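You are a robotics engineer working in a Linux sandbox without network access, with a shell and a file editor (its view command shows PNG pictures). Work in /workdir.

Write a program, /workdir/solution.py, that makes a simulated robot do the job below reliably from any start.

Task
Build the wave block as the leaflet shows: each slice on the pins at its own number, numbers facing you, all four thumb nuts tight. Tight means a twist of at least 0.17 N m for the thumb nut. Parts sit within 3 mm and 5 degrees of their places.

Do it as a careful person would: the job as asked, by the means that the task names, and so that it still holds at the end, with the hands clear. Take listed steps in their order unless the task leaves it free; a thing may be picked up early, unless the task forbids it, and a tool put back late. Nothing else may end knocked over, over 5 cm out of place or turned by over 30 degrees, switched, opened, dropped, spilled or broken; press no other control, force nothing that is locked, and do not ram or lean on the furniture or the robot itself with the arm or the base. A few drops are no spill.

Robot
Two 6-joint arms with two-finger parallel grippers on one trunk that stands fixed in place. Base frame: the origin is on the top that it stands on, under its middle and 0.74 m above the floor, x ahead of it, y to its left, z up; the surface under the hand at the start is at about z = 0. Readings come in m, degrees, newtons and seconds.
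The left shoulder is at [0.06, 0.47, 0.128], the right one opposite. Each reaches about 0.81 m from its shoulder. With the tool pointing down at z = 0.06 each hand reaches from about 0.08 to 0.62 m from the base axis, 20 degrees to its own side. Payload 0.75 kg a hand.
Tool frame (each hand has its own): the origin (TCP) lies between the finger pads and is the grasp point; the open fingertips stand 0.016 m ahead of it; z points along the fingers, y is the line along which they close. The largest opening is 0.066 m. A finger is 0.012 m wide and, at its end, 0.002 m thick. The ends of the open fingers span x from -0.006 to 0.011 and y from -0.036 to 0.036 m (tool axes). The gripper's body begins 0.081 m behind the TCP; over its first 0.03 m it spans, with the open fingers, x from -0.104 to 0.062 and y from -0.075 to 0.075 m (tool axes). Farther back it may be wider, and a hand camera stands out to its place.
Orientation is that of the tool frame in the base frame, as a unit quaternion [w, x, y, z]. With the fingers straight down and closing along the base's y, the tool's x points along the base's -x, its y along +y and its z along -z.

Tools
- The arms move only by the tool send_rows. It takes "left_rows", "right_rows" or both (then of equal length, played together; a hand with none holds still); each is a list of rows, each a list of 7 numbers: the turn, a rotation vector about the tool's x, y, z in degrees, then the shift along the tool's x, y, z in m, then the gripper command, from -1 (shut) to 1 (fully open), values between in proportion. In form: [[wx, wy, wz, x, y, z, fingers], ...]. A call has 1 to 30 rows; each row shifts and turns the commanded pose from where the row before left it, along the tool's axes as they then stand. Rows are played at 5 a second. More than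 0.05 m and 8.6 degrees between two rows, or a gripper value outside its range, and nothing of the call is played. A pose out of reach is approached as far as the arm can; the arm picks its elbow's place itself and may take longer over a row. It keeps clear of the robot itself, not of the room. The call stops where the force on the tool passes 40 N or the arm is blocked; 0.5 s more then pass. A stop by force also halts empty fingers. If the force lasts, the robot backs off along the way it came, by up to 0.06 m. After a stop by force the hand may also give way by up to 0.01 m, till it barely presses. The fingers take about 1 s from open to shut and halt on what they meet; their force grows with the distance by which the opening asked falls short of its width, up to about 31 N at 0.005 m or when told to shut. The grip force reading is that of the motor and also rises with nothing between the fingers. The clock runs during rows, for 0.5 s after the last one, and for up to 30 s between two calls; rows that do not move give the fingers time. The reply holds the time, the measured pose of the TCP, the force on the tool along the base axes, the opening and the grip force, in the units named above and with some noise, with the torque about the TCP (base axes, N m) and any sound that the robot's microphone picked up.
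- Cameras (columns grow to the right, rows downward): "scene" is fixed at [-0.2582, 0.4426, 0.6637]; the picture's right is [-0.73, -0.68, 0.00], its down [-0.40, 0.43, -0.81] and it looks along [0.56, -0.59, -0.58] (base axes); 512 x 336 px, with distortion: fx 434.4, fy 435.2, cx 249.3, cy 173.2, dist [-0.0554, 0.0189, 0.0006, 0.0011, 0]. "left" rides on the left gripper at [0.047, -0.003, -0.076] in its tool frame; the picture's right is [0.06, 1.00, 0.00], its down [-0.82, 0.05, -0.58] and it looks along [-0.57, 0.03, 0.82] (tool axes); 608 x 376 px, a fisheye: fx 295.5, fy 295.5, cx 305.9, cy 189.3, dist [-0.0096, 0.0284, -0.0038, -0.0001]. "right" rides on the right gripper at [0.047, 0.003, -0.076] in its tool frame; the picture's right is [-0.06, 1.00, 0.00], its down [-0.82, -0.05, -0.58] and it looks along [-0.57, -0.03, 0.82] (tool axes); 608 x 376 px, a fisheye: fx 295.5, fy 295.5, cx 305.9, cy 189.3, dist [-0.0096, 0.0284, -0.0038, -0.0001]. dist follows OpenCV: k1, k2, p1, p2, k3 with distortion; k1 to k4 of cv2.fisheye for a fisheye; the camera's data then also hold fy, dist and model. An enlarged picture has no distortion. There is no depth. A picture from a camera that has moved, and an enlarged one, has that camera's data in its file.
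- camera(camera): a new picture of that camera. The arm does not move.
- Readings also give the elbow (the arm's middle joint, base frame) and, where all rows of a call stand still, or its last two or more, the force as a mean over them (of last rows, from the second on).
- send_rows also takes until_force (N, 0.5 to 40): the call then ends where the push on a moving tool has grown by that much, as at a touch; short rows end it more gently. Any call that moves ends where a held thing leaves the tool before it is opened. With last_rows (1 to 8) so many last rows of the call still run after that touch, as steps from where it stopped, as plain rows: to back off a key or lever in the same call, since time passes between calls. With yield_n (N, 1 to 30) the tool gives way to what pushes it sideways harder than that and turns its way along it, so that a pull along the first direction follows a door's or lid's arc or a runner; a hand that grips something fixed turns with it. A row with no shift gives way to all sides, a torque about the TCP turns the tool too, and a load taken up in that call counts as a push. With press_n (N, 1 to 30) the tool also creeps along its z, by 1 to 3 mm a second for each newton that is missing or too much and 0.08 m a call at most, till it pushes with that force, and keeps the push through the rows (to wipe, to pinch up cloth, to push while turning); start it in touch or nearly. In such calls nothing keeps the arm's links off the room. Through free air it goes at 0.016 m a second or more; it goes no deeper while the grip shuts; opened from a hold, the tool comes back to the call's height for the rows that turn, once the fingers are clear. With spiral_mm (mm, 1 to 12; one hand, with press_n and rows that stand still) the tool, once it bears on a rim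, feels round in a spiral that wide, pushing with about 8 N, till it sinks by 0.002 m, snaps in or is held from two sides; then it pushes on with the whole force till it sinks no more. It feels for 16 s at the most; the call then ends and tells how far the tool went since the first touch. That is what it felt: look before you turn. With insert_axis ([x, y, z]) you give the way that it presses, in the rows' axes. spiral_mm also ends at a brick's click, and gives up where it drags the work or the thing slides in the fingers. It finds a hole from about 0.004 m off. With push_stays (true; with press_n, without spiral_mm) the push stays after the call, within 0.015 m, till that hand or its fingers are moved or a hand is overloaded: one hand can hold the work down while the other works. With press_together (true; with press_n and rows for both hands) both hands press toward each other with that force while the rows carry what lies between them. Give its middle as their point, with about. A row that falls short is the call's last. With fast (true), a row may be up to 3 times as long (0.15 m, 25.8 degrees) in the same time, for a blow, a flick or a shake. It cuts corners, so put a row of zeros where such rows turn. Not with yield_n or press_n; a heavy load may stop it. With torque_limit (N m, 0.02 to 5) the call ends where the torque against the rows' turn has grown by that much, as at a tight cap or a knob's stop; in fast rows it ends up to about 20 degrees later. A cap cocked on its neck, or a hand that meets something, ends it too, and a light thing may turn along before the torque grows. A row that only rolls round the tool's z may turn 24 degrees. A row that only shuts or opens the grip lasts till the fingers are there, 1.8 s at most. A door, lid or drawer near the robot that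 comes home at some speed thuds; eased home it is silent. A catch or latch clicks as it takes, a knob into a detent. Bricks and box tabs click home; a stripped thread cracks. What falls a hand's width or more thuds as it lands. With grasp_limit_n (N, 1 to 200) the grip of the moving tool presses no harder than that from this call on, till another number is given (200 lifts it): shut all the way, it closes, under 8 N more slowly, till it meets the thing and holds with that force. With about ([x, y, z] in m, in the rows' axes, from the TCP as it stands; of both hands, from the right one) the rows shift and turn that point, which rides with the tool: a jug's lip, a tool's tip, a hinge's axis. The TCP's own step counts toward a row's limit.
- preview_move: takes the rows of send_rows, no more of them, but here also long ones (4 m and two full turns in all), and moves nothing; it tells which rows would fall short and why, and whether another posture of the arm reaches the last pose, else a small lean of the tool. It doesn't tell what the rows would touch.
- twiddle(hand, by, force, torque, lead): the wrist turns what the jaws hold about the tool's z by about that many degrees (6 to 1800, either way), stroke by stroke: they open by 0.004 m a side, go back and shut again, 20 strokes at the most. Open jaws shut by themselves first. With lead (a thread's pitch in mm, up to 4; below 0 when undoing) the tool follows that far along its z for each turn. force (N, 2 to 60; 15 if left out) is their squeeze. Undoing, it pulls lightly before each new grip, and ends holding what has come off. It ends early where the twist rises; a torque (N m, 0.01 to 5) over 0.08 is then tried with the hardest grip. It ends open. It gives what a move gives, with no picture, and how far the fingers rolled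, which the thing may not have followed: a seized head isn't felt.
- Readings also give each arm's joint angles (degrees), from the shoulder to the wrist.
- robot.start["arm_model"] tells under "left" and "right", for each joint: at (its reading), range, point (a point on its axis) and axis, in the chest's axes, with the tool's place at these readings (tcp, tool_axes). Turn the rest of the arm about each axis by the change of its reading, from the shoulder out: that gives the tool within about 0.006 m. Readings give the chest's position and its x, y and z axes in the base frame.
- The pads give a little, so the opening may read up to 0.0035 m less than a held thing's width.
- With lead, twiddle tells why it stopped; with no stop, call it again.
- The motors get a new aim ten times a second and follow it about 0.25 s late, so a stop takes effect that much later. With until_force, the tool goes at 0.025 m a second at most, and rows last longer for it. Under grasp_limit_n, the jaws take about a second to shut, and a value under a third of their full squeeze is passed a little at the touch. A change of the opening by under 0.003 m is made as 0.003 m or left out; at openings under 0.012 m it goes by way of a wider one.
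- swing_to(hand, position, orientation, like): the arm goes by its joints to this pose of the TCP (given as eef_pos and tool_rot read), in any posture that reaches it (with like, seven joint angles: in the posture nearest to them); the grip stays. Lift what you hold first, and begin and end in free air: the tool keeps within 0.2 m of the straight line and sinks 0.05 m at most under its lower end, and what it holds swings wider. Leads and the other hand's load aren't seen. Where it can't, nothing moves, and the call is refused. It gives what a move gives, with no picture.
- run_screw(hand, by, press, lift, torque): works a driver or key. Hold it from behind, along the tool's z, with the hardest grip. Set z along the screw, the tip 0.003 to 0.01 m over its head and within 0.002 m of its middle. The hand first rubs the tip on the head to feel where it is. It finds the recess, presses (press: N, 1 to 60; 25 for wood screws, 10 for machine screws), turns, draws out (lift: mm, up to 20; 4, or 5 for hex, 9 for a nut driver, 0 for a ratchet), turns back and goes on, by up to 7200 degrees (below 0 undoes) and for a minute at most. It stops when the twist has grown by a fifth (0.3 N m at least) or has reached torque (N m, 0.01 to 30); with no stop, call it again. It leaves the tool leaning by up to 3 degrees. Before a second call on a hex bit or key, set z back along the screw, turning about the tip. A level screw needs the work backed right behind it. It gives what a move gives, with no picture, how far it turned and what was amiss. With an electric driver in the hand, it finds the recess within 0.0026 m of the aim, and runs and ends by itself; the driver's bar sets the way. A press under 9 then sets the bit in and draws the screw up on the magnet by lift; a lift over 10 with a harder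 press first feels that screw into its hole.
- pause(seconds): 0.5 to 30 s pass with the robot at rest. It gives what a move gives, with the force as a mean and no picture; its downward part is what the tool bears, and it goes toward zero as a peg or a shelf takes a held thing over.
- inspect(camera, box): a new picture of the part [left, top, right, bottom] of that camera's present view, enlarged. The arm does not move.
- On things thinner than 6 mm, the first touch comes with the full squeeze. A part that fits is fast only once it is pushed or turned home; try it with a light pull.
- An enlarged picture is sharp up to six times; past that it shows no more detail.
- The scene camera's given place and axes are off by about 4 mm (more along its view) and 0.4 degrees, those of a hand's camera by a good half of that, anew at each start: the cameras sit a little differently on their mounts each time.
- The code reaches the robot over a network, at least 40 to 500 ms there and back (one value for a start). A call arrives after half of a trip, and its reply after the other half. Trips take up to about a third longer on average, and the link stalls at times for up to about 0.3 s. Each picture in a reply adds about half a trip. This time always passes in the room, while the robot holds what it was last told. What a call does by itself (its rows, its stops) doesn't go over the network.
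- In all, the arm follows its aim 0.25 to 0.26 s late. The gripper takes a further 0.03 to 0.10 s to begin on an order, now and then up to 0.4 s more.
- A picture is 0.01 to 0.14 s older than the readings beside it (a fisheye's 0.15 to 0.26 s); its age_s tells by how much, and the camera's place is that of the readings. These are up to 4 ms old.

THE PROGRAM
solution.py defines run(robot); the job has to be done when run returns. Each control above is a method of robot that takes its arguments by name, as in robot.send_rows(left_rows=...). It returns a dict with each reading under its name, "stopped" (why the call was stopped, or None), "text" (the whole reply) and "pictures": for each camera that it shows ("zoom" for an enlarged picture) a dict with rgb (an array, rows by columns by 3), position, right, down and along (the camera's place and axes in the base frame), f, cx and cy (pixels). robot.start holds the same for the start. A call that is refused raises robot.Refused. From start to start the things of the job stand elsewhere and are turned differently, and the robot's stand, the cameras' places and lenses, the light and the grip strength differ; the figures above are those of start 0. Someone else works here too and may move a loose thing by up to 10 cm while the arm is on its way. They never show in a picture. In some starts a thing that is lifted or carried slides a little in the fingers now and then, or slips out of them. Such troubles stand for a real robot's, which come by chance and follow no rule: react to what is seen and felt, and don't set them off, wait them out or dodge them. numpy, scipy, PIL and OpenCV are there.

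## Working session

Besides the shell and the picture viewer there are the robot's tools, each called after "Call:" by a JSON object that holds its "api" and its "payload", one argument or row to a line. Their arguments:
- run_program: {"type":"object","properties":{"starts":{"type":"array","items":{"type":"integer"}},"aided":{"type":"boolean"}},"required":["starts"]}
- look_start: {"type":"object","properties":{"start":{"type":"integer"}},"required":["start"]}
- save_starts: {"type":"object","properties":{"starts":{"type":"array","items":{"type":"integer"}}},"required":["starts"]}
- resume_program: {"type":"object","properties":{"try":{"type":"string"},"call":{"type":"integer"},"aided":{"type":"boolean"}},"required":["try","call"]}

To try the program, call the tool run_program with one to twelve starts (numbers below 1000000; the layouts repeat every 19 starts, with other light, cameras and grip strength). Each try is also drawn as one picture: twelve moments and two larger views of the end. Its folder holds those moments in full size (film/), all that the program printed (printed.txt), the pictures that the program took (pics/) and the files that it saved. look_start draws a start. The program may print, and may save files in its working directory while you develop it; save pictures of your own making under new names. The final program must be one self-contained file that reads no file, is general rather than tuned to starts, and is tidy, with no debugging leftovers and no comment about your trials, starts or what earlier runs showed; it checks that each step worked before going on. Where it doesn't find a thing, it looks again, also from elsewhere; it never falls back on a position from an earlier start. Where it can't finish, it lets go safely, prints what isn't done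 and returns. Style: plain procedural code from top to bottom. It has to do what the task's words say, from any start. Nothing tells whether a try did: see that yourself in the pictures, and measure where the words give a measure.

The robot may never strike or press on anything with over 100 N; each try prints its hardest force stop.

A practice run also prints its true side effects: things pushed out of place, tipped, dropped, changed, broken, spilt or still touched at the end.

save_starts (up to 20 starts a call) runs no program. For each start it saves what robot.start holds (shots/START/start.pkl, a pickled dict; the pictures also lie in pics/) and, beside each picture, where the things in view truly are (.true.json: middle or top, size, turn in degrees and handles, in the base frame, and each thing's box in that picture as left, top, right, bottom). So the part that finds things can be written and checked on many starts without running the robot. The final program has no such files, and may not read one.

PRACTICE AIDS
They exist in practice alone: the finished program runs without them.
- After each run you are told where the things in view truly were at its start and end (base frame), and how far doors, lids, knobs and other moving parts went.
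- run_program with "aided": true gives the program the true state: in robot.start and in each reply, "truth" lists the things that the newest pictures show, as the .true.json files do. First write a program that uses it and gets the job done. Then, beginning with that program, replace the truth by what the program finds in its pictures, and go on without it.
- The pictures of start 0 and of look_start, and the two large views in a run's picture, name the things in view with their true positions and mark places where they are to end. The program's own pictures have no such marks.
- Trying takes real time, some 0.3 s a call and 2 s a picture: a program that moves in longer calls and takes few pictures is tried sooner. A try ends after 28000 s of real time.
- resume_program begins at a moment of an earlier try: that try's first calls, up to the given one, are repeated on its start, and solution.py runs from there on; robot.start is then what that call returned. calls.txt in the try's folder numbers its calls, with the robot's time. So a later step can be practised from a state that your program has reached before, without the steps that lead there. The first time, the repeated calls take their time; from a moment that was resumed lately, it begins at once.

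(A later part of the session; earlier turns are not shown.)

```bash
cd /workdir; cat src/45_room.py src/50_camera.py src/60_find.py
```

```text
# ---------------------------------------------------------------- keeping clear of things

def skin_of(solids, spacing):
    """Points about spacing apart on the solids' surfaces, their corners and edges included."""
    corners, edges, faces = [solid["corners"] for solid in solids], [], []
    for body in corners:
        for a, b, c in body[ConvexHull(body).simplices]:
            count = int(2 * np.linalg.norm([b - a, c - a, c - b], axis=1).max() / spacing) + 1
            u, v = np.array([(u, v) for u in range(count + 1) for v in range(count + 1 - u)]).T
            points = a + (u[:, None] * (b - a) + v[:, None] * (c - a)) / count
            edges.append(points[(u == 0) | (v == 0) | (u + v == count)])
            faces.append(points)
    points = np.vstack(corners + edges + faces)
    return np.vstack(corners + [points[np.unique(np.round(points / spacing), axis=0, return_index=True)[1]]])


def hand_skin(job, gap):
    fingers = job["finger skin"] + [0, gap / 2, 0]
    return np.vstack([fingers, fingers * [1, -1, 1], job["palm skin"]])


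def load_skin(job, arm):
    """The hand with what it holds, in the tool's frame."""
    skin = hand_skin(job, arm["gap"] if arm["held"] else max(arm["gap"], (arm["grip"] + 1) * FULL_GAP / 2))
    return np.vstack([skin, carry(arm["hold"], arm["held"]["shape"]["skin"])]) if arm["held"] else skin


def room_bodies(arms):
    """The wall behind the table with the trunk, and the room that the robot keeps round its arms' bases."""
    posts = [((0, 0), TRUNK_PROFILE)] + [(arm["shoulder"][:2], profile) for arm in arms.values() for profile in BASE_PROFILES]
    solids = [solid_of(np.vstack([circle(x, y, z, radius, 16) for radius, z in profile])) for (x, y), profile in posts]
    return [([box(WORK_AREA[1], 1.5, -1, 1, 0, 1), solids[0]], np.eye(4)), (solids[1:], np.eye(4))]


def resting(job):
    """All things that aren't in a hand."""
    held = [arm["held"] for arm in job["arms"].values()]
    return [part for part in job["parts"] + job["fixtures"] if not any(part is one for one in held)]


def loose_parts(job, kind=None):
    return [part for part in resting(job) if part["kind"] in KIT and part["place"] is None and kind in (None, part["kind"])]


def bodies_of(parts, but=None):
    return [(part["shape"]["solids"], part["pose"]) for part in parts if part is not but]


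def distances(points, bodies, enough=0.02):
    """How far each point is at least from the bodies, up to enough; below 0 inside them."""
    layout, points = points.shape[:-1], points.reshape(-1, 3)
    room = np.full(len(points), enough)
    low, high = points.min(0) - enough, points.max(0) + enough
    for solids, pose in bodies:
        for solid in solids:
            corners = carry(pose, solid["corners"])
            first, last = corners.min(0), corners.max(0)
            if np.any(first > high) or np.any(last < low):
                continue
            near = np.nonzero(points[:, 2] < last[2] + enough)[0]
            for axis in (0, 1):
                along = points[near, axis]
                near = near[(along > first[axis] - enough) & (along < last[axis] + enough)]
            beyond = carry(inverse(pose), points[near]) @ solid["planes"][:, :3].T + solid["planes"][:, 3]
            room[near] = np.minimum(room[near], beyond.max(1))
    return room.reshape(layout)


def carried(poses, skin):
    poses = np.array(poses)
    return skin @ poses[:, :3, :3].transpose(0, 2, 1) + poses[:, None, :3, 3]


def clearances(job, poses, skin, bodies):
    """The room that is left around the skin at each pose, and the height of its lowest point."""
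    points = carried(poses, skin)
    clutter = sample(job["clutter"], (points[..., 1::-1] - (WORK_AREA[2], WORK_AREA[0])) / CLUTTER_CELL, True)
    room = np.minimum(distances(points, bodies + job["room"]), np.where(clutter > 0, points[..., 2] - clutter, 1.0))
    return room.min(1), points[..., 2].min(1)


def way_up(arm, pose, height, back=0.0):
    """Joint angles that draw the tool back and take it up to a height, inward where the reach ends; or None."""
    inward = unit((arm["shoulder"] - pose[:3, 3]) * [1, 1, 0])
    path = [joints_for(arm, pose, -5.0)]
    for _ in range(round(back / 0.01)):
        pose = pose @ frame((0, 0, -0.01))
        path.append(joints_for(arm, pose, -2.0))
    while path[-1] is not None and pose[2, 3] < height - 1e-6:
        pose = raised(pose, min(0.008 + 0.006 * len(path), 0.03, height - pose[2, 3]))
        for _ in range(10):
            joints = joints_for(arm, pose, -2.0)
            if joints is not None:
                break
            pose = frame(0.005 * inward) @ pose
        path.append(joints)
    return None if any(joints is None for joints in path) else path


def path_room(job, arm, path, skin, bodies):
    """Clearance and lowest height at the joint angles of a path and half way between them."""
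    steps = path + [(first + second) / 2 for first, second in zip(path, path[1:])]
    return clearances(job, [tool_at(arm, joints) for joints in steps], skin, bodies)


def home_of(arm):
    return frame(arm["shoulder"] * [1, 1, 0] + HOME, DOWN)


def way_out(job, arm, pose, height, backs, skin, bodies):
    """A clear way from a pose up to a height at which there is room to travel, or None."""
    for back in backs:
        leg = way_up(arm, pose, height, back)
        if leg and clearances(job, [tool_at(arm, leg[-1])], skin, bodies)[0][0] >= TRAVEL_ROOM:
            room = path_room(job, arm, leg, skin, bodies)[0]
            if room.min() > min(room[0], 0.004) - 0.0025:
                return leg
    return None


def find_route(job, arm, goal):
    """A clear way to the goal in three legs of joint angles: up, across and down; or None."""
    skin, bodies = load_skin(job, arm), bodies_of(resting(job))
    ends, home = [arm["pose"], goal], joints_for(arm, home_of(arm))
    safe = TRAVEL_HEIGHT if np.linalg.norm((goal - arm["pose"])[:2, 3]) > 0.06 else TRAVEL_ROOM
    for floor, backs, detour in ((safe, [0.0], []), (safe, BACKS, []), (safe, BACKS, [home]), (TRAVEL_ROOM, BACKS, [])):
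        lowest = [max(end[2, 3], end[2, 3] + floor + 0.001 - carry(end, skin)[:, 2].min()) for end in ends]
        for height in np.arange(min(lowest), 0.37, 0.02):
            up, down = (way_out(job, arm, end, height, backs, skin, bodies) for end in ends)
            if up is None or down is None:
                continue
            across = [up[-1]]
            for joints in detour + [down[-1]]:
                across += joint_line(arm, across[-1], joints)
            room, low = path_room(job, arm, across, skin, bodies)
            if room.min() >= TRAVEL_ROOM and low.min() >= floor:
                return up[1:], across[1:], down[-2::-1]
    return None


def travel(job, hand, goal, careful=False):
    """Take the hand to a pose over whatever is in the way; returns why it didn't get there, or None."""
    arm = job["arms"][hand]
    route = find_route(job, arm, goal)
    if route is None:
        note('no route', hand, arm['pose'][:3,3], goal[:3,3])
        return "no clear way"
    up, across, down = route
    path = up + up[-1:] + across
    if careful and down:
        stop = play(job, {hand: path}, still=1)
        if stop or not settle(job, {hand: tool_at(arm, path[-1])}, 0.002, 1.0) and is_astray(arm, path[-1]):
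            return stop or "fell short"
        path = down
    elif down:
        path += across[-1:] + down
    return play(job, {hand: path}, still=1) or ("fell short" if is_astray(arm, path[-1]) else None)


def is_astray(arm, joints):
    shift, angle = apart(arm["pose"], tool_at(arm, joints))
    return shift > 0.02 or angle > 6


def rise(job, hand, by):
    """Lift the hand straight up; returns why it stopped, or None."""
    arm = job["arms"][hand]
    path = way_up(arm, arm["pose"], arm["pose"][2, 3] + by)
    return play(job, {hand: path[1:]}) if path else "out of reach"


def make_way_for(job, hand):
    """Send the other hand home, out of this one's way."""
    for arm in job["arms"].values():
        if arm["hand"] != hand and apart(arm["pose"], home_of(arm))[0] > 0.05:
            travel(job, arm["hand"], home_of(arm))

# ---------------------------------------------------------------- the hands' cameras

def paint(view, solids, pose, mask, value, grow):
    for solid in solids:
        corners = solid["corners"]
        chords = corners[:, None, None] + (corners[:, None] - corners[:, None, None]) * np.linspace(0, 0.5, 3)[:, None]
        points = carry(inverse(view["pose"]) @ pose, chords.reshape(-1, 3))
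        points = points[unit(points)[:, 2] > 0.2]
        if len(points) < 3:
            continue
        hull = cv2.convexHull(np.round(lens_pixels(view["lens"], points)).astype(np.int32))
        cv2.fillConvexPoly(mask, hull, value)
        if grow:
            cv2.polylines(mask, [hull], True, value, 2 * grow + 1)


def picture_pose(picture):
    axes = np.array([picture["right"], picture["down"], picture["along"]]).T
    return frame(picture["position"], Rotation.from_matrix(axes).as_matrix())


def place_view(arm, view):
    """Set the view's pose in the room from the readings at which it was taken."""
    view["tool"] = tool_at(arm, view["joints"])
    view["pose"] = view["tool"] @ arm["mount"] @ view["in_tool"]


def hand_view(arm, picture):
    view = make_view(picture, picture_pose(picture))
    in_tool = frame(arm["camera"][:3, 3], arm["read"][:3, :3].T @ view["pose"][:3, :3])
    view.update(hand=arm["hand"], gap=arm["gap"], joints=arm["joints"], in_tool=in_tool)
    place_view(arm, view)
    return view


def mask_fingers(view):
    paint(view, finger_solids(view["gap"]), view["tool"], view["clear"], 0, round(view["lens"]["f"] / 200))
    return view


def mount_camera(arm, picture):
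    """Find how the camera sits on the hand from the fingers in its picture."""
    arm["lens"] = make_view(picture, np.eye(4))["lens"]
    arm["camera"] = inverse(arm["read"]) @ picture_pose(picture)
    arm["mount"] = np.eye(4)
    view = hand_view(arm, picture)
    fit = fit_pose([view], finger_shape(arm["gap"]), view["tool"], spread(1.7, 0.25), reaches=(12, 8, 5, 3, 2, 1.5))
    arm["mount"] = inverse(fit["pose"]) @ view["tool"]
    return fit["support"]


def look(job, hand):
    picture = job["robot"].camera(camera=hand)["pictures"][hand]
    return mask_fingers(hand_view(job["arms"][hand], picture))


def camera_at(arm, tool):
    """A view without a picture, to tell what the camera would see with the tool at this pose."""
    return {"lens": arm["lens"], "pose": tool @ arm["mount"] @ arm["camera"]}


def look_closely(job, hand, points, border=12):
    """An enlarged picture of these points, or None if they are out of view."""
    arm = job["arms"][hand]
    pixels = pixels_of(camera_at(arm, arm["pose"]), np.asarray(points))
    middle, half = (pixels.max(0) + pixels.min(0)) / 2, np.maximum(np.ptp(pixels, axis=0) / 2 + border, 36)
    size = np.array(PICTURE_SIZE)
    low, high = np.clip(middle - half, 0, size), np.clip(middle + half, 0, size)
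    if np.any(high - low < 30):
        return None
    picture = job["robot"].inspect(camera=hand, box=[int(value) for value in (*low, *high)])["pictures"]["zoom"]
    return mask_fingers(hand_view(arm, picture))


def viewpoint(target, yaw, lean, distance, ahead=13.0):
    """The tool pose from which the target is seen this many degrees ahead of the fingers' direction."""
    axes = pointing(yaw, lean)
    sight = axes @ turn("y", -ahead)[:, 2]
    return frame(np.asarray(target) - distance * sight - axes @ CAMERA_PLACE, axes)


# ---------------------------------------------------------------- the plate, and the arms' errors

def level_grid(x0, x1, y0, y1, z, cell):
    xs, ys = np.meshgrid(np.arange(x0, x1, cell), np.arange(y0, y1, cell), indexing="ij")
    return np.stack([xs, ys, np.full_like(xs, z)], -1)


def plate_guesses(view):
    """Poses at which two rows of dark dots in the view match the plate's pins."""
    cell = 0.002
    grid = level_grid(0.0, 0.6, -0.6, 0.4, PLATE_HEIGHT + PIN_HEIGHT / 2, cell)
    grey = view["image"].mean(2)
    around = cv2.morphologyEx(grey, cv2.MORPH_CLOSE, cv2.getStructuringElement(cv2.MORPH_ELLIPSE, (15, 15)))
    dark = np.clip(1 - grey / (around + 10) - 0.3, 0, None) * view["clear"]
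    dark = cv2.GaussianBlur(sample(dark.astype(np.float32), pixels_of(view, grid)), (0, 0), 1.2)
    pins = np.array([(pin_x(n), y, 0) for n in range(1, 13) for y in (-ROW_HALF_SPACING, ROW_HALF_SPACING)])
    guesses = []
    for yaw in np.arange(-120, -59, 2.0):
        for scale in (0.95, 1.0, 1.05):
            pattern = np.zeros((141, 141), np.float32)
            for shift, value in ((0, 1.0), (-0.5, -0.5), (0.5, -0.5)):
                cells = carry(upright(0, 0, 0, yaw), pins + [shift * PIN_PITCH, 0, 0])[:, :2] * scale / cell + 70
                np.add.at(pattern, tuple(np.round(cells).astype(int).T), value)
            score = cv2.filter2D(dark, -1, pattern, borderType=cv2.BORDER_CONSTANT)
            best = np.unravel_index(np.argmax(score), score.shape)
            guesses.append((score[best], upright(*grid[best][:2], 0, yaw)))
    best = max(guesses, key=lambda guess: guess[0])[1]
    return [best @ frame((shift * PIN_PITCH, 0, 0)) for shift in (0, -1, 1, -2, 2)]


def sight_plate(job, view):
    """Fit the plate in a view and keep the fit for the calibration; returns whether it was seen."""
    arm, shape = job["arms"][view["hand"]], job["shapes"]["plate"]
    fits = []
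    if len(arm["sightings"]) >= 2:
        fits.append(fit_pose([view], shape, job["plate"], spread(6, 1.5), reaches=(7, 5, 3, 2, 1.5)))
    if len(arm["sightings"]) < 4 and not (fits and fits[0]["support"] > 0.6):
        fits += [fit_pose([view], shape, guess, spread(10, 4), reaches=(6, 5, 4, 3, 2, 1.5))
                 for guess in plate_guesses(view)]
    fit = max(fits, key=lambda fit: fit["support"])
    if fit["support"] < 0.55 or fit["count"] < 150:
        return False
    doubt = np.linalg.inv(0.2 * fit["weight"] + np.eye(6)) + np.diag(spread(0.4, 0.1) ** 2)
    arm["sightings"].append({"joints": view["joints"], "plate": inverse(view["tool"]) @ fit["pose"],
                             "scale": np.linalg.inv(np.linalg.cholesky(doubt))})
    if job["plate"] is None:
        job["plate"] = upright(*fit["pose"][:2, 3], 0, yaw_of(fit["pose"]))
    calibrate(job)
    return True


def calibrate(job):
    """Find the joints' offsets and the plate's place that agree best with all sightings."""
    arms = list(job["arms"].values())
    doubts = np.concatenate([[0.8, 1.5, 1.5, 3.0, 3.0, 3.0], spread(1.0, 0.25)])

    def misfits(values):
        job["plate"] = upright(values[-3] / 1000, values[-2] / 1000, 0, values[-1])
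        errors = [values[:-3]]
        for arm, own in zip(arms, values[:-3].reshape(-1, 12) * doubts):
            arm["offsets"], arm["tweak"] = own[:6], pose_of(own[6:])
            errors += [seen["scale"] @ step_of(inverse(tool_at(arm, seen["joints"]) @ seen["plate"]) @ job["plate"])
                       for seen in arm["sightings"]]
        return np.concatenate(errors)

    start = [np.concatenate([arm["offsets"], step_of(arm["tweak"])]) / doubts for arm in arms]
    start = np.concatenate(start + [job["plate"][:2, 3] * 1000, [yaw_of(job["plate"])]])
    misfits(least_squares(misfits, start, loss="soft_l1", f_scale=2.0, ftol=1e-4, max_nfev=12).x)
    for arm in arms:
        arm["pose"] = tool_at(arm, arm["joints"])

# ---------------------------------------------------------------- finding the parts

def tones_of(colours):
    """Red against blue, green against both, and brightness, all as logarithms."""
    red, green, blue = np.moveaxis(np.log(colours + 4), -1, 0)
    return np.stack([red - blue, green - (red + blue) / 2, green], -1)


def learn_table_tone(job, hand):
    """The commonest colour that this hand's camera has seen around the plate is the table's."""
    grid = level_grid(0.08, 0.5, -0.5, 0.3, 0, 0.004)
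    grid = grid[~np.all(np.abs(carry(inverse(job["plate"]), grid)[..., :2]) < (0.2, 0.08), axis=-1)]
    tones = []
    for view in job["views"]:
        if view["hand"] == hand:
            pixels = pixels_of(view, grid)
            tones.append(tones_of(sample(view["image"], pixels)[sample(view["clear"], pixels, True) > 0]))
    tones = np.vstack(tones)
    tone = np.median(tones, axis=0)
    for width in (0.15, 0.08, 0.05):
        tone = np.median(tones[np.abs(tones[:, 0] - tone[0]) < width], axis=0)
    job["arms"][hand]["table tone"] = tone.astype(np.float32)


def colour_maps(job, view):
    """For each pixel, how surely it shows the bare table, something red and something of brass."""
    if "colours" not in view:
        warmth, green, light = np.moveaxis(tones_of(view["image"]) - job["arms"][view["hand"]]["table tone"], -1, 0)
        smooth = cv2.GaussianBlur(warmth, (0, 0), 1.0)
        table = np.clip(np.minimum((0.06 - smooth) / 0.03, (smooth + 0.12) / 0.05), 0, 1)
        table *= np.clip((light + 0.65) / 0.2, 0, 1) * (np.abs(green) < 0.1)
        table = cv2.morphologyEx(table, cv2.MORPH_OPEN, np.ones((3, 3), np.uint8))
        warm = np.clip((warmth - 0.6) / 0.3, 0, 1)
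        maps = np.dstack([table, warm * (green < -0.1), warm * (green > 0.05), np.ones_like(table)])
        view["colours"] = np.round(maps * view["clear"][..., None] * 255).astype(np.uint8)
    return view["colours"]


def gather(job, views, grid):
    """For each point: how surely it is free, how red and how brassy it looks, and how often it was seen."""
    free, sums = np.zeros(grid.shape[:-1], np.float32), np.zeros(grid.shape[:-1] + (4,), np.float32)
    for view in views:
        seen = sample(colour_maps(job, view), pixels_of(view, grid)) / np.float32(255)
        free = np.maximum(free, seen[..., 0])
        sums += seen
    shares = sums[..., :3] / np.maximum(sums[..., 3:], 1)
    return 0.7 * free + 0.3 * np.minimum(2 * shares[..., 0], 1), shares[..., 1], shares[..., 2], sums[..., 3]


def block_pattern(half_x, half_y, yaw, rim_weight=0.8):
    """Weights that average a block's footprint and take off the average of a rim around it."""
    reach = int((math.hypot(half_x, half_y) + 0.012) / MAP_CELL)
    cells = (np.indices((2 * reach + 1,) * 2).transpose(1, 2, 0) - reach) * MAP_CELL
    local = np.abs(cells @ turn("z", yaw)[:2, :2])
    beyond = np.maximum(local[..., 0] - half_x, local[..., 1] - half_y)
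    inside, rim = np.clip(0.3 - beyond / MAP_CELL, 0, 1), (beyond > 0.002) & (beyond < 0.009)
    return (inside / inside.sum() - rim_weight * rim / rim.sum()).astype(np.float32)


def likely_places(grid, layers, yaws, least, most=30):
    """The best places of a stack of blocks; a layer is (map, weight, half_x, half_y, shift along y)."""
    scores = []
    for yaw in yaws:
        score = 0
        for occupied, weight, half_x, half_y, shift in layers:
            match = cv2.filter2D(occupied, -1, block_pattern(half_x, half_y, yaw), borderType=cv2.BORDER_REPLICATE)
            score = score + weight * np.roll(match, np.round(turn("z", yaw)[:2, 1] * -shift / MAP_CELL).astype(int), (0, 1))
        scores.append(score)
    best, which = np.max(scores, axis=0), np.argmax(scores, axis=0)
    peaks = np.argwhere((best >= cv2.dilate(best, np.ones((7, 7), np.uint8))) & (best > least))
    places = [(best[x, y], upright(*grid[x, y, :2], 0, yaws[which[x, y]])) for x, y in peaks]
    return sorted(places, key=lambda place: -place[0])[:most]


def best_views(views, shape, pose, blockers, count):
    """The views that show most of a thing at this pose, and largest."""
    points = carry(pose, shape["points"][::4])
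    rated = []
    for view in views:
        eye = view["pose"][:3, 3]
        seen = sample(view["clear"], pixels_of(view, points), True) > 0
        if seen.mean() > 0.3:
            share = np.mean(seen & ~hidden(points, eye, blockers))
            sight = eye - pose[:3, 3]
            rated.append((share ** 2 * view["lens"]["f"] * sight[2] / (sight @ sight), share, view))
    return [view for _, share, view in sorted(rated, key=lambda rate: -rate[0])[:count] if share > 0.3]


def fit_in_views(views, shape, guess, blockers, sigma):
    """One pose for all good views, then each view's own; returns the pose, its support and the own fits."""
    views = best_views(views, shape, guess, blockers, 4)
    if not views:
        return guess, 0.0, []
    pose = fit_pose(views, shape, guess, sigma, blockers, (6, 4, 3, 2))["pose"]
    fits = [(view, fit_pose([view], shape, pose, spread(1.2, 0.5), blockers, (2.5, 1.5))) for view in views]
    supports = sorted(fit["support"] * min(1.0, fit["count"] / 25) for _, fit in fits)
    return pose, float(np.mean(supports[-2:])), [(view, fit["pose"]) for view, fit in fits]


def number_pattern(number):
    """The print on a slice's top, in cells of 1 mm over x and y, without the outermost millimetre."""
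    canvas = np.zeros((176, 72), np.float32)
    text = str(number)
    size = 1.0 if len(text) == 1 else 0.76
    for index, figure in enumerate(text):
        middle = (9 + 7.4 * (index - (len(text) - 1) / 2), 9)
        strokes = [np.round((np.array(stroke) * size + middle) * 4 - 0.5).astype(np.int32) for stroke in FIGURES[figure]]
        cv2.polylines(canvas, strokes, False, 1.0, round(8 * size))
    pattern = cv2.GaussianBlur(cv2.resize(canvas, (18, 44), interpolation=cv2.INTER_AREA), (0, 0), 0.6).T[1:-1, 1:-1]
    return pattern if number % 3 == 2 else -pattern


def number_scores(job, view, pose, blockers):
    """How well the top of a slice at this pose matches each number, as it stands and turned round."""
    scores = np.zeros((12, 2))
    grid = level_grid(-0.0075, 0.008, -0.0205, 0.021, 0, 0.001)
    for number in range(1, 13):
        grid[..., 2] = np.interp(grid[..., 0], (-SLICE_HALF_THICKNESS, SLICE_HALF_THICKNESS), WAVE[number - 1:number + 1])
        pattern = number_pattern(number)
        for flip in (0, 1):
            points = carry(pose @ upright(0, 0, 0, 180 * flip), grid)
            pixels = pixels_of(view, points)
            seen = sample(view["clear"], pixels, True) > 0
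            if seen[:, :18].mean() < 0.7 or hidden(points[8, 4:14:3], view["pose"][:3, 3], blockers).any():
                continue
            tones = tones_of(sample(view["image"], pixels)[seen]) - job["arms"][view["hand"]]["table tone"]
            match = np.corrcoef(tones[:, 2] + 1e-6 * pattern[seen], pattern[seen])[0, 1]
            scores[number - 1, flip] = match - 2 * max(abs(np.median(tones[:, 0]) - SLICE_WARMTH[number % 3]) - 0.06, 0)
    return scores


def new_part(job, kind, pose, number=None):
    return {"kind": kind, "number": number, "shape": job["shapes"][number or kind], "pose": pose,
            "place": None, "doubtful": False, "misread": False}


def name_of(part):
    return f"slice {part['number']}" if part["number"] else f"a {part['kind']}"


def overlap(first, second, depth):
    """Whether two parts would run into each other by more than this depth."""
    for one, other in ((first, second), (second, first)):
        corners = np.vstack([solid["corners"] for solid in one["shape"]["solids"]])
        inner = corners.mean(0) + np.linspace(0, 0.9, 10)[:, None, None] * (corners - corners.mean(0))
        points = carry(inverse(other["pose"]) @ one["pose"], inner.reshape(-1, 3))
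        for solid in other["shape"]["solids"]:
            if np.any((points @ solid["planes"][:, :3].T + solid["planes"][:, 3]).max(1) < -depth):
                return True
    return False


def candidates_in(job, views, area):
    """Kinds and rough poses of what may lie in an area (x0, x1, y0, y1), the likeliest first."""
    grid = level_grid(*area, 0, MAP_CELL).astype(np.float32)
    free, red, brass, seen = gather(job, views, grid + np.float32([0, 0, 0.009]))
    low, high = (1 - free) * (seen > 0.5), 1 - gather(job, views, grid + np.float32([0, 0, 0.04]))[0]
    yaws = np.arange(0, 180, 7.5)
    stacks = {
        "slice": ([(low, 0.5, SLICE_HALF_THICKNESS, SLICE_HALF_FOOT, 0),
                   (high, 0.5, SLICE_HALF_THICKNESS, SLICE_HALF_BODY, 0)], yaws),
        "spacer": ([(low * (1 - red), 1.0, SPACER_HALF_WIDTH, SPACER_HALF_LENGTH, 0),
                    (high, -0.4, SLICE_HALF_THICKNESS, SLICE_HALF_BODY, 0)], yaws),
        "bar": ([(red, 1.0, BAR_HALF_WIDTH, BAR_HALF_LENGTH, 0)], np.arange(0, 180, 2.0)),
        "nut": ([(brass, 1.0, 0.85 * NUT_RADIUS, 0.85 * NUT_RADIUS, 0)], [0.0]),
    }
    found = [(score, kind, pose) for kind, (layers, turns) in stacks.items()
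             for score, pose in likely_places(grid, layers, turns, 0.3, 2 * KIT[kind] + 8)]
    return sorted(found, key=lambda candidate: -candidate[0])


def examine(job, views, kind, guess, others):
    """A part of this kind fitted near the guess, with the support that the views give it."""
    part, blockers = new_part(job, kind, guess), bodies_of(others)
    part["pose"], support, fits = fit_in_views(views, part["shape"], guess, blockers, spread((4, 6, 0.8), (0.2, 0.2, 5)))
    if kind == "slice" and support > 0.4:
        scores = np.sort([number_scores(job, view, pose, blockers) for view, pose in fits], axis=0)
        scores = 0.8 * scores[-1] + 0.2 * scores[-2:].mean(0)
        index, flip = np.unravel_index(np.argmax(scores), scores.shape)
        part = new_part(job, kind, part["pose"] @ upright(0, 0, 0, 180 * flip), int(index) + 1)
        support = min(support, scores.max())
    return dict(part, support=support)


def lacking(parts, kind):
    return KIT[kind] - sum(part["kind"] == kind for part in parts)


def search(job, views, area, known):
    """The parts that these views show in an area, besides the known ones."""
    found, candidates = [], candidates_in(job, views, area)
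    jogs = [upright(x, y, 0, yaw) for x, y, yaw in ((0, 0, 0), (0.005, 0, 0), (-0.005, 0, 0), (0, 0.008, 0),
                                                    (0, -0.008, 0), (0, 0, 12), (0, 0, -12))]
    for tries, least in ((jogs[:1], 0.72), (jogs, 0.6)):
        for _, kind, guess in candidates:
            others = known + found + job["fixtures"]
            if not lacking(others, kind) or any(overlap(new_part(job, kind, guess), other, 0.005) for other in others):
                continue
            part = max((examine(job, views, kind, guess @ jog, others) for jog in tries), key=lambda part: part["support"])
            taken = part["number"] and any(other["number"] == part["number"] for other in others)
            if part["support"] > least and not taken and not any(overlap(part, other, 0.002) for other in others):
                found.append(part)
    return found


def find_leaflet(job, views):
    """The leaflet behind the plate as a fixture, or None."""
    grid = level_grid(0.3, 0.8, -0.6, 0.3, 0.002, MAP_CELL).astype(np.float32)
    occupied = cv2.morphologyEx(1 - gather(job, views, grid)[0], cv2.MORPH_CLOSE, np.ones((3, 3), np.uint8))
    layers = [(occupied, 0.5, LEAFLET_HALF_WIDTH, depth, depth) for depth in (0.02, 0.05)]
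    shape, best = job["shapes"]["leaflet"], (0.35, None)
    for _, guess in likely_places(grid, layers, np.arange(-120, -59, 2.0), 0.3, 1):
        fit = fit_pose(views, shape, guess, spread((8, 8, 0.5), (1, 0.2, 2)), (), (8, 6, 4, 3))
        note('  leaflet', guess[:2,3], fit['pose'][:2,3], yaw_of(fit['pose']), fit['support'])
        if fit["support"] > best[0]:
            best = fit["support"], new_part(job, "leaflet", upright(*fit["pose"][:2, 3], 0, yaw_of(fit["pose"])))
    return best[1]


def masked(job, views, bodies):
    """The views with these bodies struck out of them."""
    views = [dict(view, colours=colour_maps(job, view).copy(), clear=view["clear"].copy()) for view in views]
    for view in views:
        for solids, pose in bodies:
            paint(view, solids[:4], pose, view["clear"], 0, 3)
        view["colours"][view["clear"] == 0] = 0
    return views


def map_clutter(job, views):
    """Heights of whatever else stands on the table, as far as the views tell them."""
    grid = level_grid(*WORK_AREA, 0, CLUTTER_CELL).astype(np.float32)
    views = masked(job, views, bodies_of(resting(job)) + job["room"][1:])
    free, _, _, seen = gather(job, views, grid + np.float32([0, 0, 0.012]))
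    standing = cv2.morphologyEx(np.uint8((free < 0.3) & (seen > 0.5)), cv2.MORPH_OPEN, np.ones((3, 3), np.uint8)) > 0
    job["standing"] = standing * np.float32(0.025)
    for height in np.arange(0.025, 0.16, 0.015):
        standing &= gather(job, views, grid + np.float32([0, 0, height]))[0] < 0.5
        job["standing"][standing] = height + 0.015
    # What no view sees past, at any height, all the way to the map's side, is the floor beside the table.
    _, patches = cv2.connectedComponents(np.uint8(job["standing"] > 0))
    for patch in set(patches[:, [0, -1]].ravel()) - {0}:
        if standing[patches == patch].mean() > 0.8:
            job["standing"][(patches == patch) & (grid[..., 0] < 0.62)] = 0
    clear_clutter(job, [])


def clear_clutter(job, views):
    """Strike from the clutter what is a known thing after all, and where these views show the bare table."""
    grid = level_grid(*WORK_AREA, 0.008, CLUTTER_CELL).astype(np.float32)
    cells = np.nonzero(job["standing"])
    if len(cells[0]):
        known = distances(grid[cells], bodies_of(resting(job)) + job["room"], 0.03) < 0.022
        job["standing"][cells] *= ~known & (gather(job, views, grid[cells])[0] < 0.5)
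    job["standing"] *= cv2.morphologyEx(np.uint8(job["standing"] > 0), cv2.MORPH_OPEN, np.ones((3, 3), np.uint8))
    job["clutter"] = cv2.dilate(job["standing"], cv2.getStructuringElement(cv2.MORPH_ELLIPSE, (5, 5)))
```

```bash
cd /workdir; cat src/70_plan.py
```

```text
# ---------------------------------------------------------------- choosing grasps

def new_grasp(point, yaw, lean, width, cost, seats):
    """The pads meet the part at this point of its frame; seats tells if it can be put in place like that."""
    axes = pointing(yaw, lean)
    return {"pose": frame(np.array(point) - axes @ PAD, axes), "width": width, "lean": lean, "cost": cost, "seats": seats}


def low_grip(lean):
    """The height at which the pads take a spacer or a bar, so that the fingertips stay off what it lies on."""
    return 0.0105 + 0.00005 * abs(lean)


def grasps_of(part):
    grasps, leans = [], (0, -12, 12, -25, 25, -40, 40, -52, 52)
    if part["kind"] == "slice":
        low = WAVE[part["number"] - 1:part["number"] + 1].min()
        for lean in leans:
            for height in (0.032, 0.044):
                cost = abs(lean + 12) / 25 + (height - 0.032) * 30
                grasps += [new_grasp((0, 0, height), yaw, lean, 2 * SLICE_HALF_BODY, cost, yaw == 180 and -25 <= lean <= 0)
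                           for yaw in (0, 180)]
            grasps += [new_grasp((0, 0, low - 0.016), yaw, lean, 2 * SLICE_HALF_THICKNESS, 1 + abs(lean) / 25, False)
                       for yaw in (90, 270)]
    elif part["kind"] == "spacer":
        grasps = [new_grasp((0, side * y, low_grip(lean)), 180 - side * 90, lean, 2 * SPACER_HALF_WIDTH,
                            abs(lean) / 25 + abs(y - 0.01) * 30, True)
                  for side in (-1, 1) for lean in (*leans, -32, 32) for y in (0, -0.03, 0.024, 0.033)]
    elif part["kind"] == "bar":
        grasps = [new_grasp((0, y, low_grip(lean)), yaw, lean, 2 * BAR_HALF_WIDTH, abs(lean) / 25 + abs(y) * 60, False)
                  for yaw in (90, 270) for lean in leans for y in (0, -0.02, 0.02)]
    else:
        for yaw in range(0, 360, 15):
            grasps.append(new_grasp(pointing(yaw) @ PAD * [1, 1, 0] + [0, 0, 0.009], yaw, 0, 2 * NUT_RADIUS, 0.0, True))
            grasps += [new_grasp((0, 0, low_grip(lean) - 0.0012), yaw, lean, 2 * NUT_RADIUS, abs(lean) / 25, False)
                       for lean in leans[3:7]]
    return grasps


def opening_for(grasp, slack):
    return min(grasp["width"] + 2 * slack, FULL_GAP)


def strain_of(arm, tool):
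    """What it costs to work at this pose: near the joints' limits, stretched out, or where it has failed before."""
    joints, above = joints_for(arm, tool, 3.0), joints_for(arm, raised(tool, 0.045))
    if joints is None or above is None or above[2] < 22 or tool[2, 2] > -0.5:
        return np.inf
    spare = np.minimum(joints - JOINT_LOW, JOINT_HIGH - joints).min()
    failures = sum(np.abs(joints - failed).max() < 6 for failed in arm["failures"])
    return max(0.0, 1 - spare / 20) + max(0.0, 52 - joints[2]) / 4 + abs(joints[5]) / 300 + abs(joints[3]) / 90 + 3 * failures


def rate_grasps(job, arm, part, pose, grasps, slack, bodies, least=0.0025):
    """The cost of each grasp on the part at this pose, with the fingers open by slack; inf where it won't do."""
    tools, own = [pose @ grasp["pose"] for grasp in grasps], [(part["shape"]["solids"], pose)]
    costs = np.array([grasp["cost"] + strain_of(arm, tool) for grasp, tool in zip(grasps, tools)])
    for gap in {opening_for(grasp, slack) for grasp in grasps}:
        chosen = [index for index in np.nonzero(costs < np.inf)[0] if opening_for(grasps[index], slack) == gap]
        if chosen:
            poses, skin = [tools[index] for index in chosen], hand_skin(job, gap)
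            room, low = clearances(job, poses, skin, bodies)
            fits = (room > least) & (low > 0.0015) & (distances(carried(poses, skin), own).min(1) > 0.6 * slack)
            fits &= distances(carried(poses, job["palm skin"]), job["room"][:1], 0.03).min(1) > TRAVEL_ROOM + 0.008
            costs[chosen] += np.where(fits, 5 * np.clip(1 - room / 0.012, 0, 1) ** 2, np.inf)
    return costs


def free_spots(job, part, bodies):
    """Upright poses on the bare table for setting the part down, with a cost for each place."""
    grid = level_grid(0.12, 0.5, -0.46, 0.3, 0, 0.02).reshape(-1, 3)
    yaws = {"nut": [0], "bar": [0, -20, 20], "spacer": range(0, 180, 15), "slice": range(0, 360, 30)}[part["kind"]]
    reach = np.max([np.linalg.norm((grid - arm["shoulder"])[:, :2], axis=1) for arm in job["arms"].values()], axis=0)
    outline = part["shape"]["skin"][part["shape"]["skin"][:, 2] < 0.008]
    grid_room = distances(grid + [0, 0, 0.005], bodies + job["room"], 0.06)
    spots = []
    for yaw in yaws:
        poses = [upright(x, y, 0, yaw) for x, y, _ in grid[grid_room > 0.02]]
        room = clearances(job, poses, outline + [0, 0, 0.002], bodies)[0]
        costs = np.maximum(reach - 0.5, 0)[grid_room > 0.02] * 12 + (0.06 - grid_room[grid_room > 0.02]) * 40
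        spots += [(cost, pose) for cost, pose, free in zip(costs, poses, room) if free > 0.012]
    return sorted(spots, key=lambda spot: spot[0])


def poses_between(start, end, pace):
    shift, angle = apart(start, end)
    count = int(max(shift / pace, angle / 3.0)) + 1
    return [blend(start, end, (index + 1) / count) for index in range(count)]


def over_seat(job, part, goal):
    """The pose from which a part is lowered onto its goal: over its pins or studs, and a little off the slices."""
    aside = {"slice": (0.003, 0, 0), "bar": (0, math.copysign(0.006, carry(inverse(job["plate"]), goal[:3, 3])[1]), 0)}
    return frame(job["plate"][:3, :3] @ aside.get(part["kind"], (0, 0, 0))) @ raised(goal, ENTRY[part["kind"]] + 0.013)


def bar_way(job, part, start, end, bodies):
    """A bar's poses up, across and down to the end, high enough to clear everything; or None."""
    stations = [levelled(start)] + poses_between(levelled(start), levelled(end), 0.02)
    heights, needs = np.arange(0.035, 0.2, 0.015), []
    for index, station in enumerate(stations):
        room = clearances(job, [raised(station, height) for height in heights], part["shape"]["skin"], bodies)[0]
        if room[-1] < TRAVEL_ROOM:
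            return None
        gone = min(index, len(stations) - 1 - index) * 0.02
        needs.append(max([min(0.035 + gone, TRAVEL_HEIGHT), *(heights[room < TRAVEL_ROOM] + 0.015)]))
    needs = np.array([start[2, 3]] + needs + [end[2, 3]])
    needs = np.max([needs[:-2], needs[1:-1], needs[2:]], axis=0)
    needs = np.minimum(np.maximum.accumulate(needs), np.maximum.accumulate(needs[::-1])[::-1])
    corners = [start] + [raised(station, need) for station, need in zip(stations, needs)]
    way = [pose for first, second in zip(corners, corners[1:]) for pose in poses_between(first, second, 0.021)]
    return way + way[-1:] + poses_between(way[-1], end, 0.012)


def left_end_first(pose):
    return pose if pose[1, 1] > 0 else pose @ upright(0, 0, 0, 180)


def rate_pair(job, part, pose, goal, slack, bodies):
    """The cost of taking a bar from this pose to its goal by both ends, and each hand's grasp for it."""
    pose, total, chosen, way = left_end_first(pose), 0.0, {}, None
    for hand, side in zip(HANDS, (1, -1)):
        arm = job["arms"][hand]
        grasps = [new_grasp((0, side * (STUD_X + 0.002), low_grip(lean)), 180 + side * 90, lean, 2 * BAR_HALF_WIDTH,
                            abs(lean + 5) / 25, True) for lean in (12, 0, -12, -25, -40)]
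        costs = rate_grasps(job, arm, part, pose, grasps, slack, bodies)
        if costs.min() < np.inf:
            costs += rate_grasps(job, arm, part, goal, grasps, SEAT_SLACK, bodies)
            way = way or bar_way(job, part, pose, over_seat(job, part, goal), bodies)
        for index in np.nonzero(costs < np.inf)[0]:
            tools = [step @ grasps[index]["pose"] for step in way or ()]
            path = [joints_for(arm, tool, 2.0) for tool in tools]
            if (not way or any(joints is None or joints[2] < 27 for joints in path)
                    or clearances(job, tools, hand_skin(job, 2 * BAR_HALF_WIDTH), bodies)[0].min() < 0.003):
                costs[index] = np.inf
        total, chosen[hand] = total + costs.min(), grasps[costs.argmin()]
        if total == np.inf:
            break
    return total, chosen


def plan_strokes(job, arm, seat, bodies):
    """The longest stroke that the open fingers have room for round a nut's seat: its cost, first pose and angle."""
    bearing = math.degrees(math.atan2(*(seat[:2, 3] - arm["shoulder"][:2])[::-1]))
    tools = [frame(seat[:3, 3] + [0, 0, NUT_TOOL_HEIGHT], pointing(bearing - angle)) for angle in range(-150, 151, 5)]
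    room = clearances(job, tools, hand_skin(job, NUT_GAP), bodies)[0]
    sideways = clearances(job, [raised(tool, 0.005) for tool in tools], hand_skin(job, NUT_GAP), bodies)[0]
    for least in (0.003, 0.001):
        for stroke in STROKES:
            count = stroke // 5 + 3
            starts = [first for first in range(len(tools) - count) if room[first:first + count].min() > least]
            if starts:
                first = max(starts, key=lambda first: sideways[first:first + count].min() - 1e-5 * abs(first + count / 2 - 30))
                return strain_of(arm, tools[first + count // 2]) + 45 / stroke, tools[first], stroke
    return np.inf, None, 0


def rate_seats(job, arm, part, goal, grasps, bodies):
    """The cost of each grasp for putting the part in its place with one hand."""
    costs, seating = np.full(len(grasps), np.inf), [index for index, grasp in enumerate(grasps) if grasp["seats"]]
    if part["kind"] == "nut":
        costs[seating] = plan_strokes(job, arm, goal, bodies)[0]
    elif seating:
        costs[seating] = rate_grasps(job, arm, part, goal, [grasps[index] for index in seating], SEAT_SLACK, bodies)
    return costs


def plan_move(job, part, goals, slack, direct=True):
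    """How to get the part to one of its goals: the hands' grasps, and the goal or a spot on the way; or None."""
    arms, grasps, bodies = job["arms"], grasps_of(part), bodies_of(resting(job), part)
    picks, seats, plans = {}, {}, [(np.inf, {})]
    for hand, arm in arms.items():
        picks[hand] = rate_grasps(job, arm, part, part["pose"], grasps, slack, bodies)
        costs = np.array([rate_seats(job, arm, part, goal, grasps, bodies) for goal in goals])
        seats[hand], total = costs.min(0), picks[hand] + costs
        row, index = np.unravel_index(total.argmin(), total.shape)
        plans.append((total[row, index], {"grasps": {hand: grasps[index]}, "goal": goals[row], "way": "seat"}))
    least = min(costs.min() for costs in seats.values())
    if part["kind"] == "bar":
        part["pose"], least = left_end_first(part["pose"]), 2.0
        cost, pair = rate_pair(job, part, part["pose"], goals[0], slack, bodies)
        plans.append((cost, {"grasps": pair, "goal": goals[0], "way": "seat"}))
    plans = plans if direct else plans[:1]
    if min(costs.min() for costs in picks.values()) + min(least, 50.0) + REGRASP_COST < min(plan[0] for plan in plans):
        plans += plans_by_table(job, part, goals[0], grasps, bodies, picks, seats)
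    cost, plan = min(plans, key=lambda plan: plan[0])
    note('plan', name_of(part), part['pose'][:2,3], 'cost', float(cost), *([plan['way'], plan['goal'][:2,3], [(h, g['lean'], round(g['width']*1000)) for h,g in plan['grasps'].items()]] if plan else []))
    return dict(plan, part=part, slack=slack) if cost < np.inf else None


def cheapest_grasp(job, part, spot, grasps, bodies, costs):
    """The best of the grasps that have a finite cost for a hand so far, when used at the spot too."""
    best = np.inf, None
    for hand, own in costs.items():
        chosen = [index for index in np.argsort(own)[:14] if own[index] < np.inf]
        if chosen:
            total = own[chosen] + rate_grasps(job, job["arms"][hand], part, spot, [grasps[index] for index in chosen],
                                              PICK_SLACK, bodies, 0.005)
            if total.min() < best[0]:
                best = total.min(), {hand: grasps[chosen[total.argmin()]]}
    return best


def plans_by_table(job, part, goal, grasps, bodies, picks, seats):
    """Ways that set the part down first: where it can be taken for seating, or at least taken anew."""
    plans, complete = [], 0
    for spot_cost, spot in free_spots(job, part, bodies)[:500]:
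        if complete >= 25:
            break
        if apart(spot, part["pose"])[0] < 0.015 and apart(spot, part["pose"])[1] < 20:
            continue
        if part["kind"] == "bar":
            second = rate_pair(job, part, spot, goal, PICK_SLACK, bodies)[0]
        else:
            second = cheapest_grasp(job, part, spot, grasps, bodies, seats)[0]
        if second == np.inf and len(plans) >= 25:
            continue
        first, chosen = cheapest_grasp(job, part, spot, grasps, bodies, picks)
        if first < np.inf:
            complete += second < np.inf
            plans.append((REGRASP_COST + spot_cost + first + min(second, 50.0),
                          {"grasps": chosen, "goal": spot, "way": "table"}))
    return plans


def plan_slide(job, part, slack):
    """A grasp anywhere on a bar that lies too close to things, and a freer pose to slide it to; or None."""
    bodies, pose = bodies_of(resting(job), part), part["pose"]
    grasps = [new_grasp((0, y, low_grip(lean)), yaw, lean, 2 * BAR_HALF_WIDTH, abs(lean) / 25 + abs(y) * 5, False)
              for yaw in (90, 270) for lean in (0, -12, 12, -25, 25) for y in np.linspace(-0.156, 0.156, 13)]
    picks = {hand: rate_grasps(job, arm, part, pose, grasps, slack, bodies) for hand, arm in job["arms"].items()}
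    outline = part["shape"]["skin"][part["shape"]["skin"][:, 2] > 0.008]
    plans = [(np.inf, None)]
    for across in (-0.03, -0.015, 0.015, 0.03):
        for along in (0.0, -0.04, 0.04):
            way = poses_between(pose, pose @ frame((across, along, 0)), 0.005)
            room = clearances(job, [pose] + way, outline, bodies)[0]
            if room.min() > min(room[0], 0.004) - 0.001 and room[-1] > room[0] + 0.004:
                cost, chosen = cheapest_grasp(job, part, way[-1], grasps, bodies, picks)
                plans.append((cost + 300 * (0.02 - room[-1]) + 10 * abs(along),
                              {"part": part, "grasps": chosen, "goal": way[-1], "way": "slide", "slack": slack}))
    cost, plan = min(plans, key=lambda plan: plan[0])
    note('slide', cost, plan and [(plan['goal']-pose)[:2,3], [(h, g['lean'], g['pose'][1,3]) for h,g in plan['grasps'].items()]])
    return plan if cost < np.inf else None


def seat_of(kind, index):
    """Where a part belongs, in the plate's frame; index counts the places of its kind."""
    if kind == "slice":
        return frame((pin_x(index + 1), 0, PLATE_HEIGHT))
    if kind == "spacer":
        return frame(((-STUD_X, STUD_X)[index], 0, PLATE_HEIGHT))
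    if kind == "bar":
        return upright(0, (-ROW_HALF_SPACING, ROW_HALF_SPACING)[index], PLATE_HEIGHT + FOOT_HEIGHT, 90)
    x, y = ((-1, -1), (1, 1), (-1, 1), (1, -1))[index]
    return frame((x * STUD_X, y * ROW_HALF_SPACING, PLATE_HEIGHT + 2 * FOOT_HEIGHT))


def goals_of(job, kind, index):
    """The poses in the room at which a part sits on its place."""
    return [job["plate"] @ seat_of(kind, index) @ upright(0, 0, 0, yaw) for yaw in ([0, 180] if kind == "spacer" else [0])]


def parts_for(job, kind, index):
    """The loose parts that fit a place, the handiest first."""
    parts = loose_parts(job, kind)
    if kind == "slice" or not parts:
        return [part for part in parts if part["number"] == index + 1]
    seats = [goals_of(job, kind, later)[0][:2, 3] for later in range(index, KIT[kind])][:len(parts)]
    first = linear_sum_assignment([[np.sum((part["pose"][:2, 3] - seat) ** 2) for part in parts] for seat in seats])[1][0]
    return parts[first:] + parts[:first]


def plan_next(job, kind, index):
    """The next move toward filling a place; if the part is hemmed in, a neighbour goes first. None if there is none."""
    parts, goals = parts_for(job, kind, index), goals_of(job, kind, index)
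    for slack in (PICK_SLACK, TIGHT_SLACK):
        for part in parts:
            plan = plan_move(job, part, goals, slack)
            if plan:
                return plan
    for part in parts:
        plan = plan_slide(job, part, TIGHT_SLACK) if kind == "bar" else None
        if plan:
            return plan
        outline = carry(part["pose"], part["shape"]["skin"])
        gaps = [(distances(outline, bodies_of([other]), 0.08).min(), other) for other in loose_parts(job) if other is not part]
        for gap, other in sorted(gaps, key=lambda near: near[0]):
            later = goals_of(job, other["kind"], (other["number"] or KIT[other["kind"]]) - 1)
            plan = plan_move(job, other, later, TIGHT_SLACK, direct=False) if gap < 0.06 else None
            if plan:
                return plan
    return None
```

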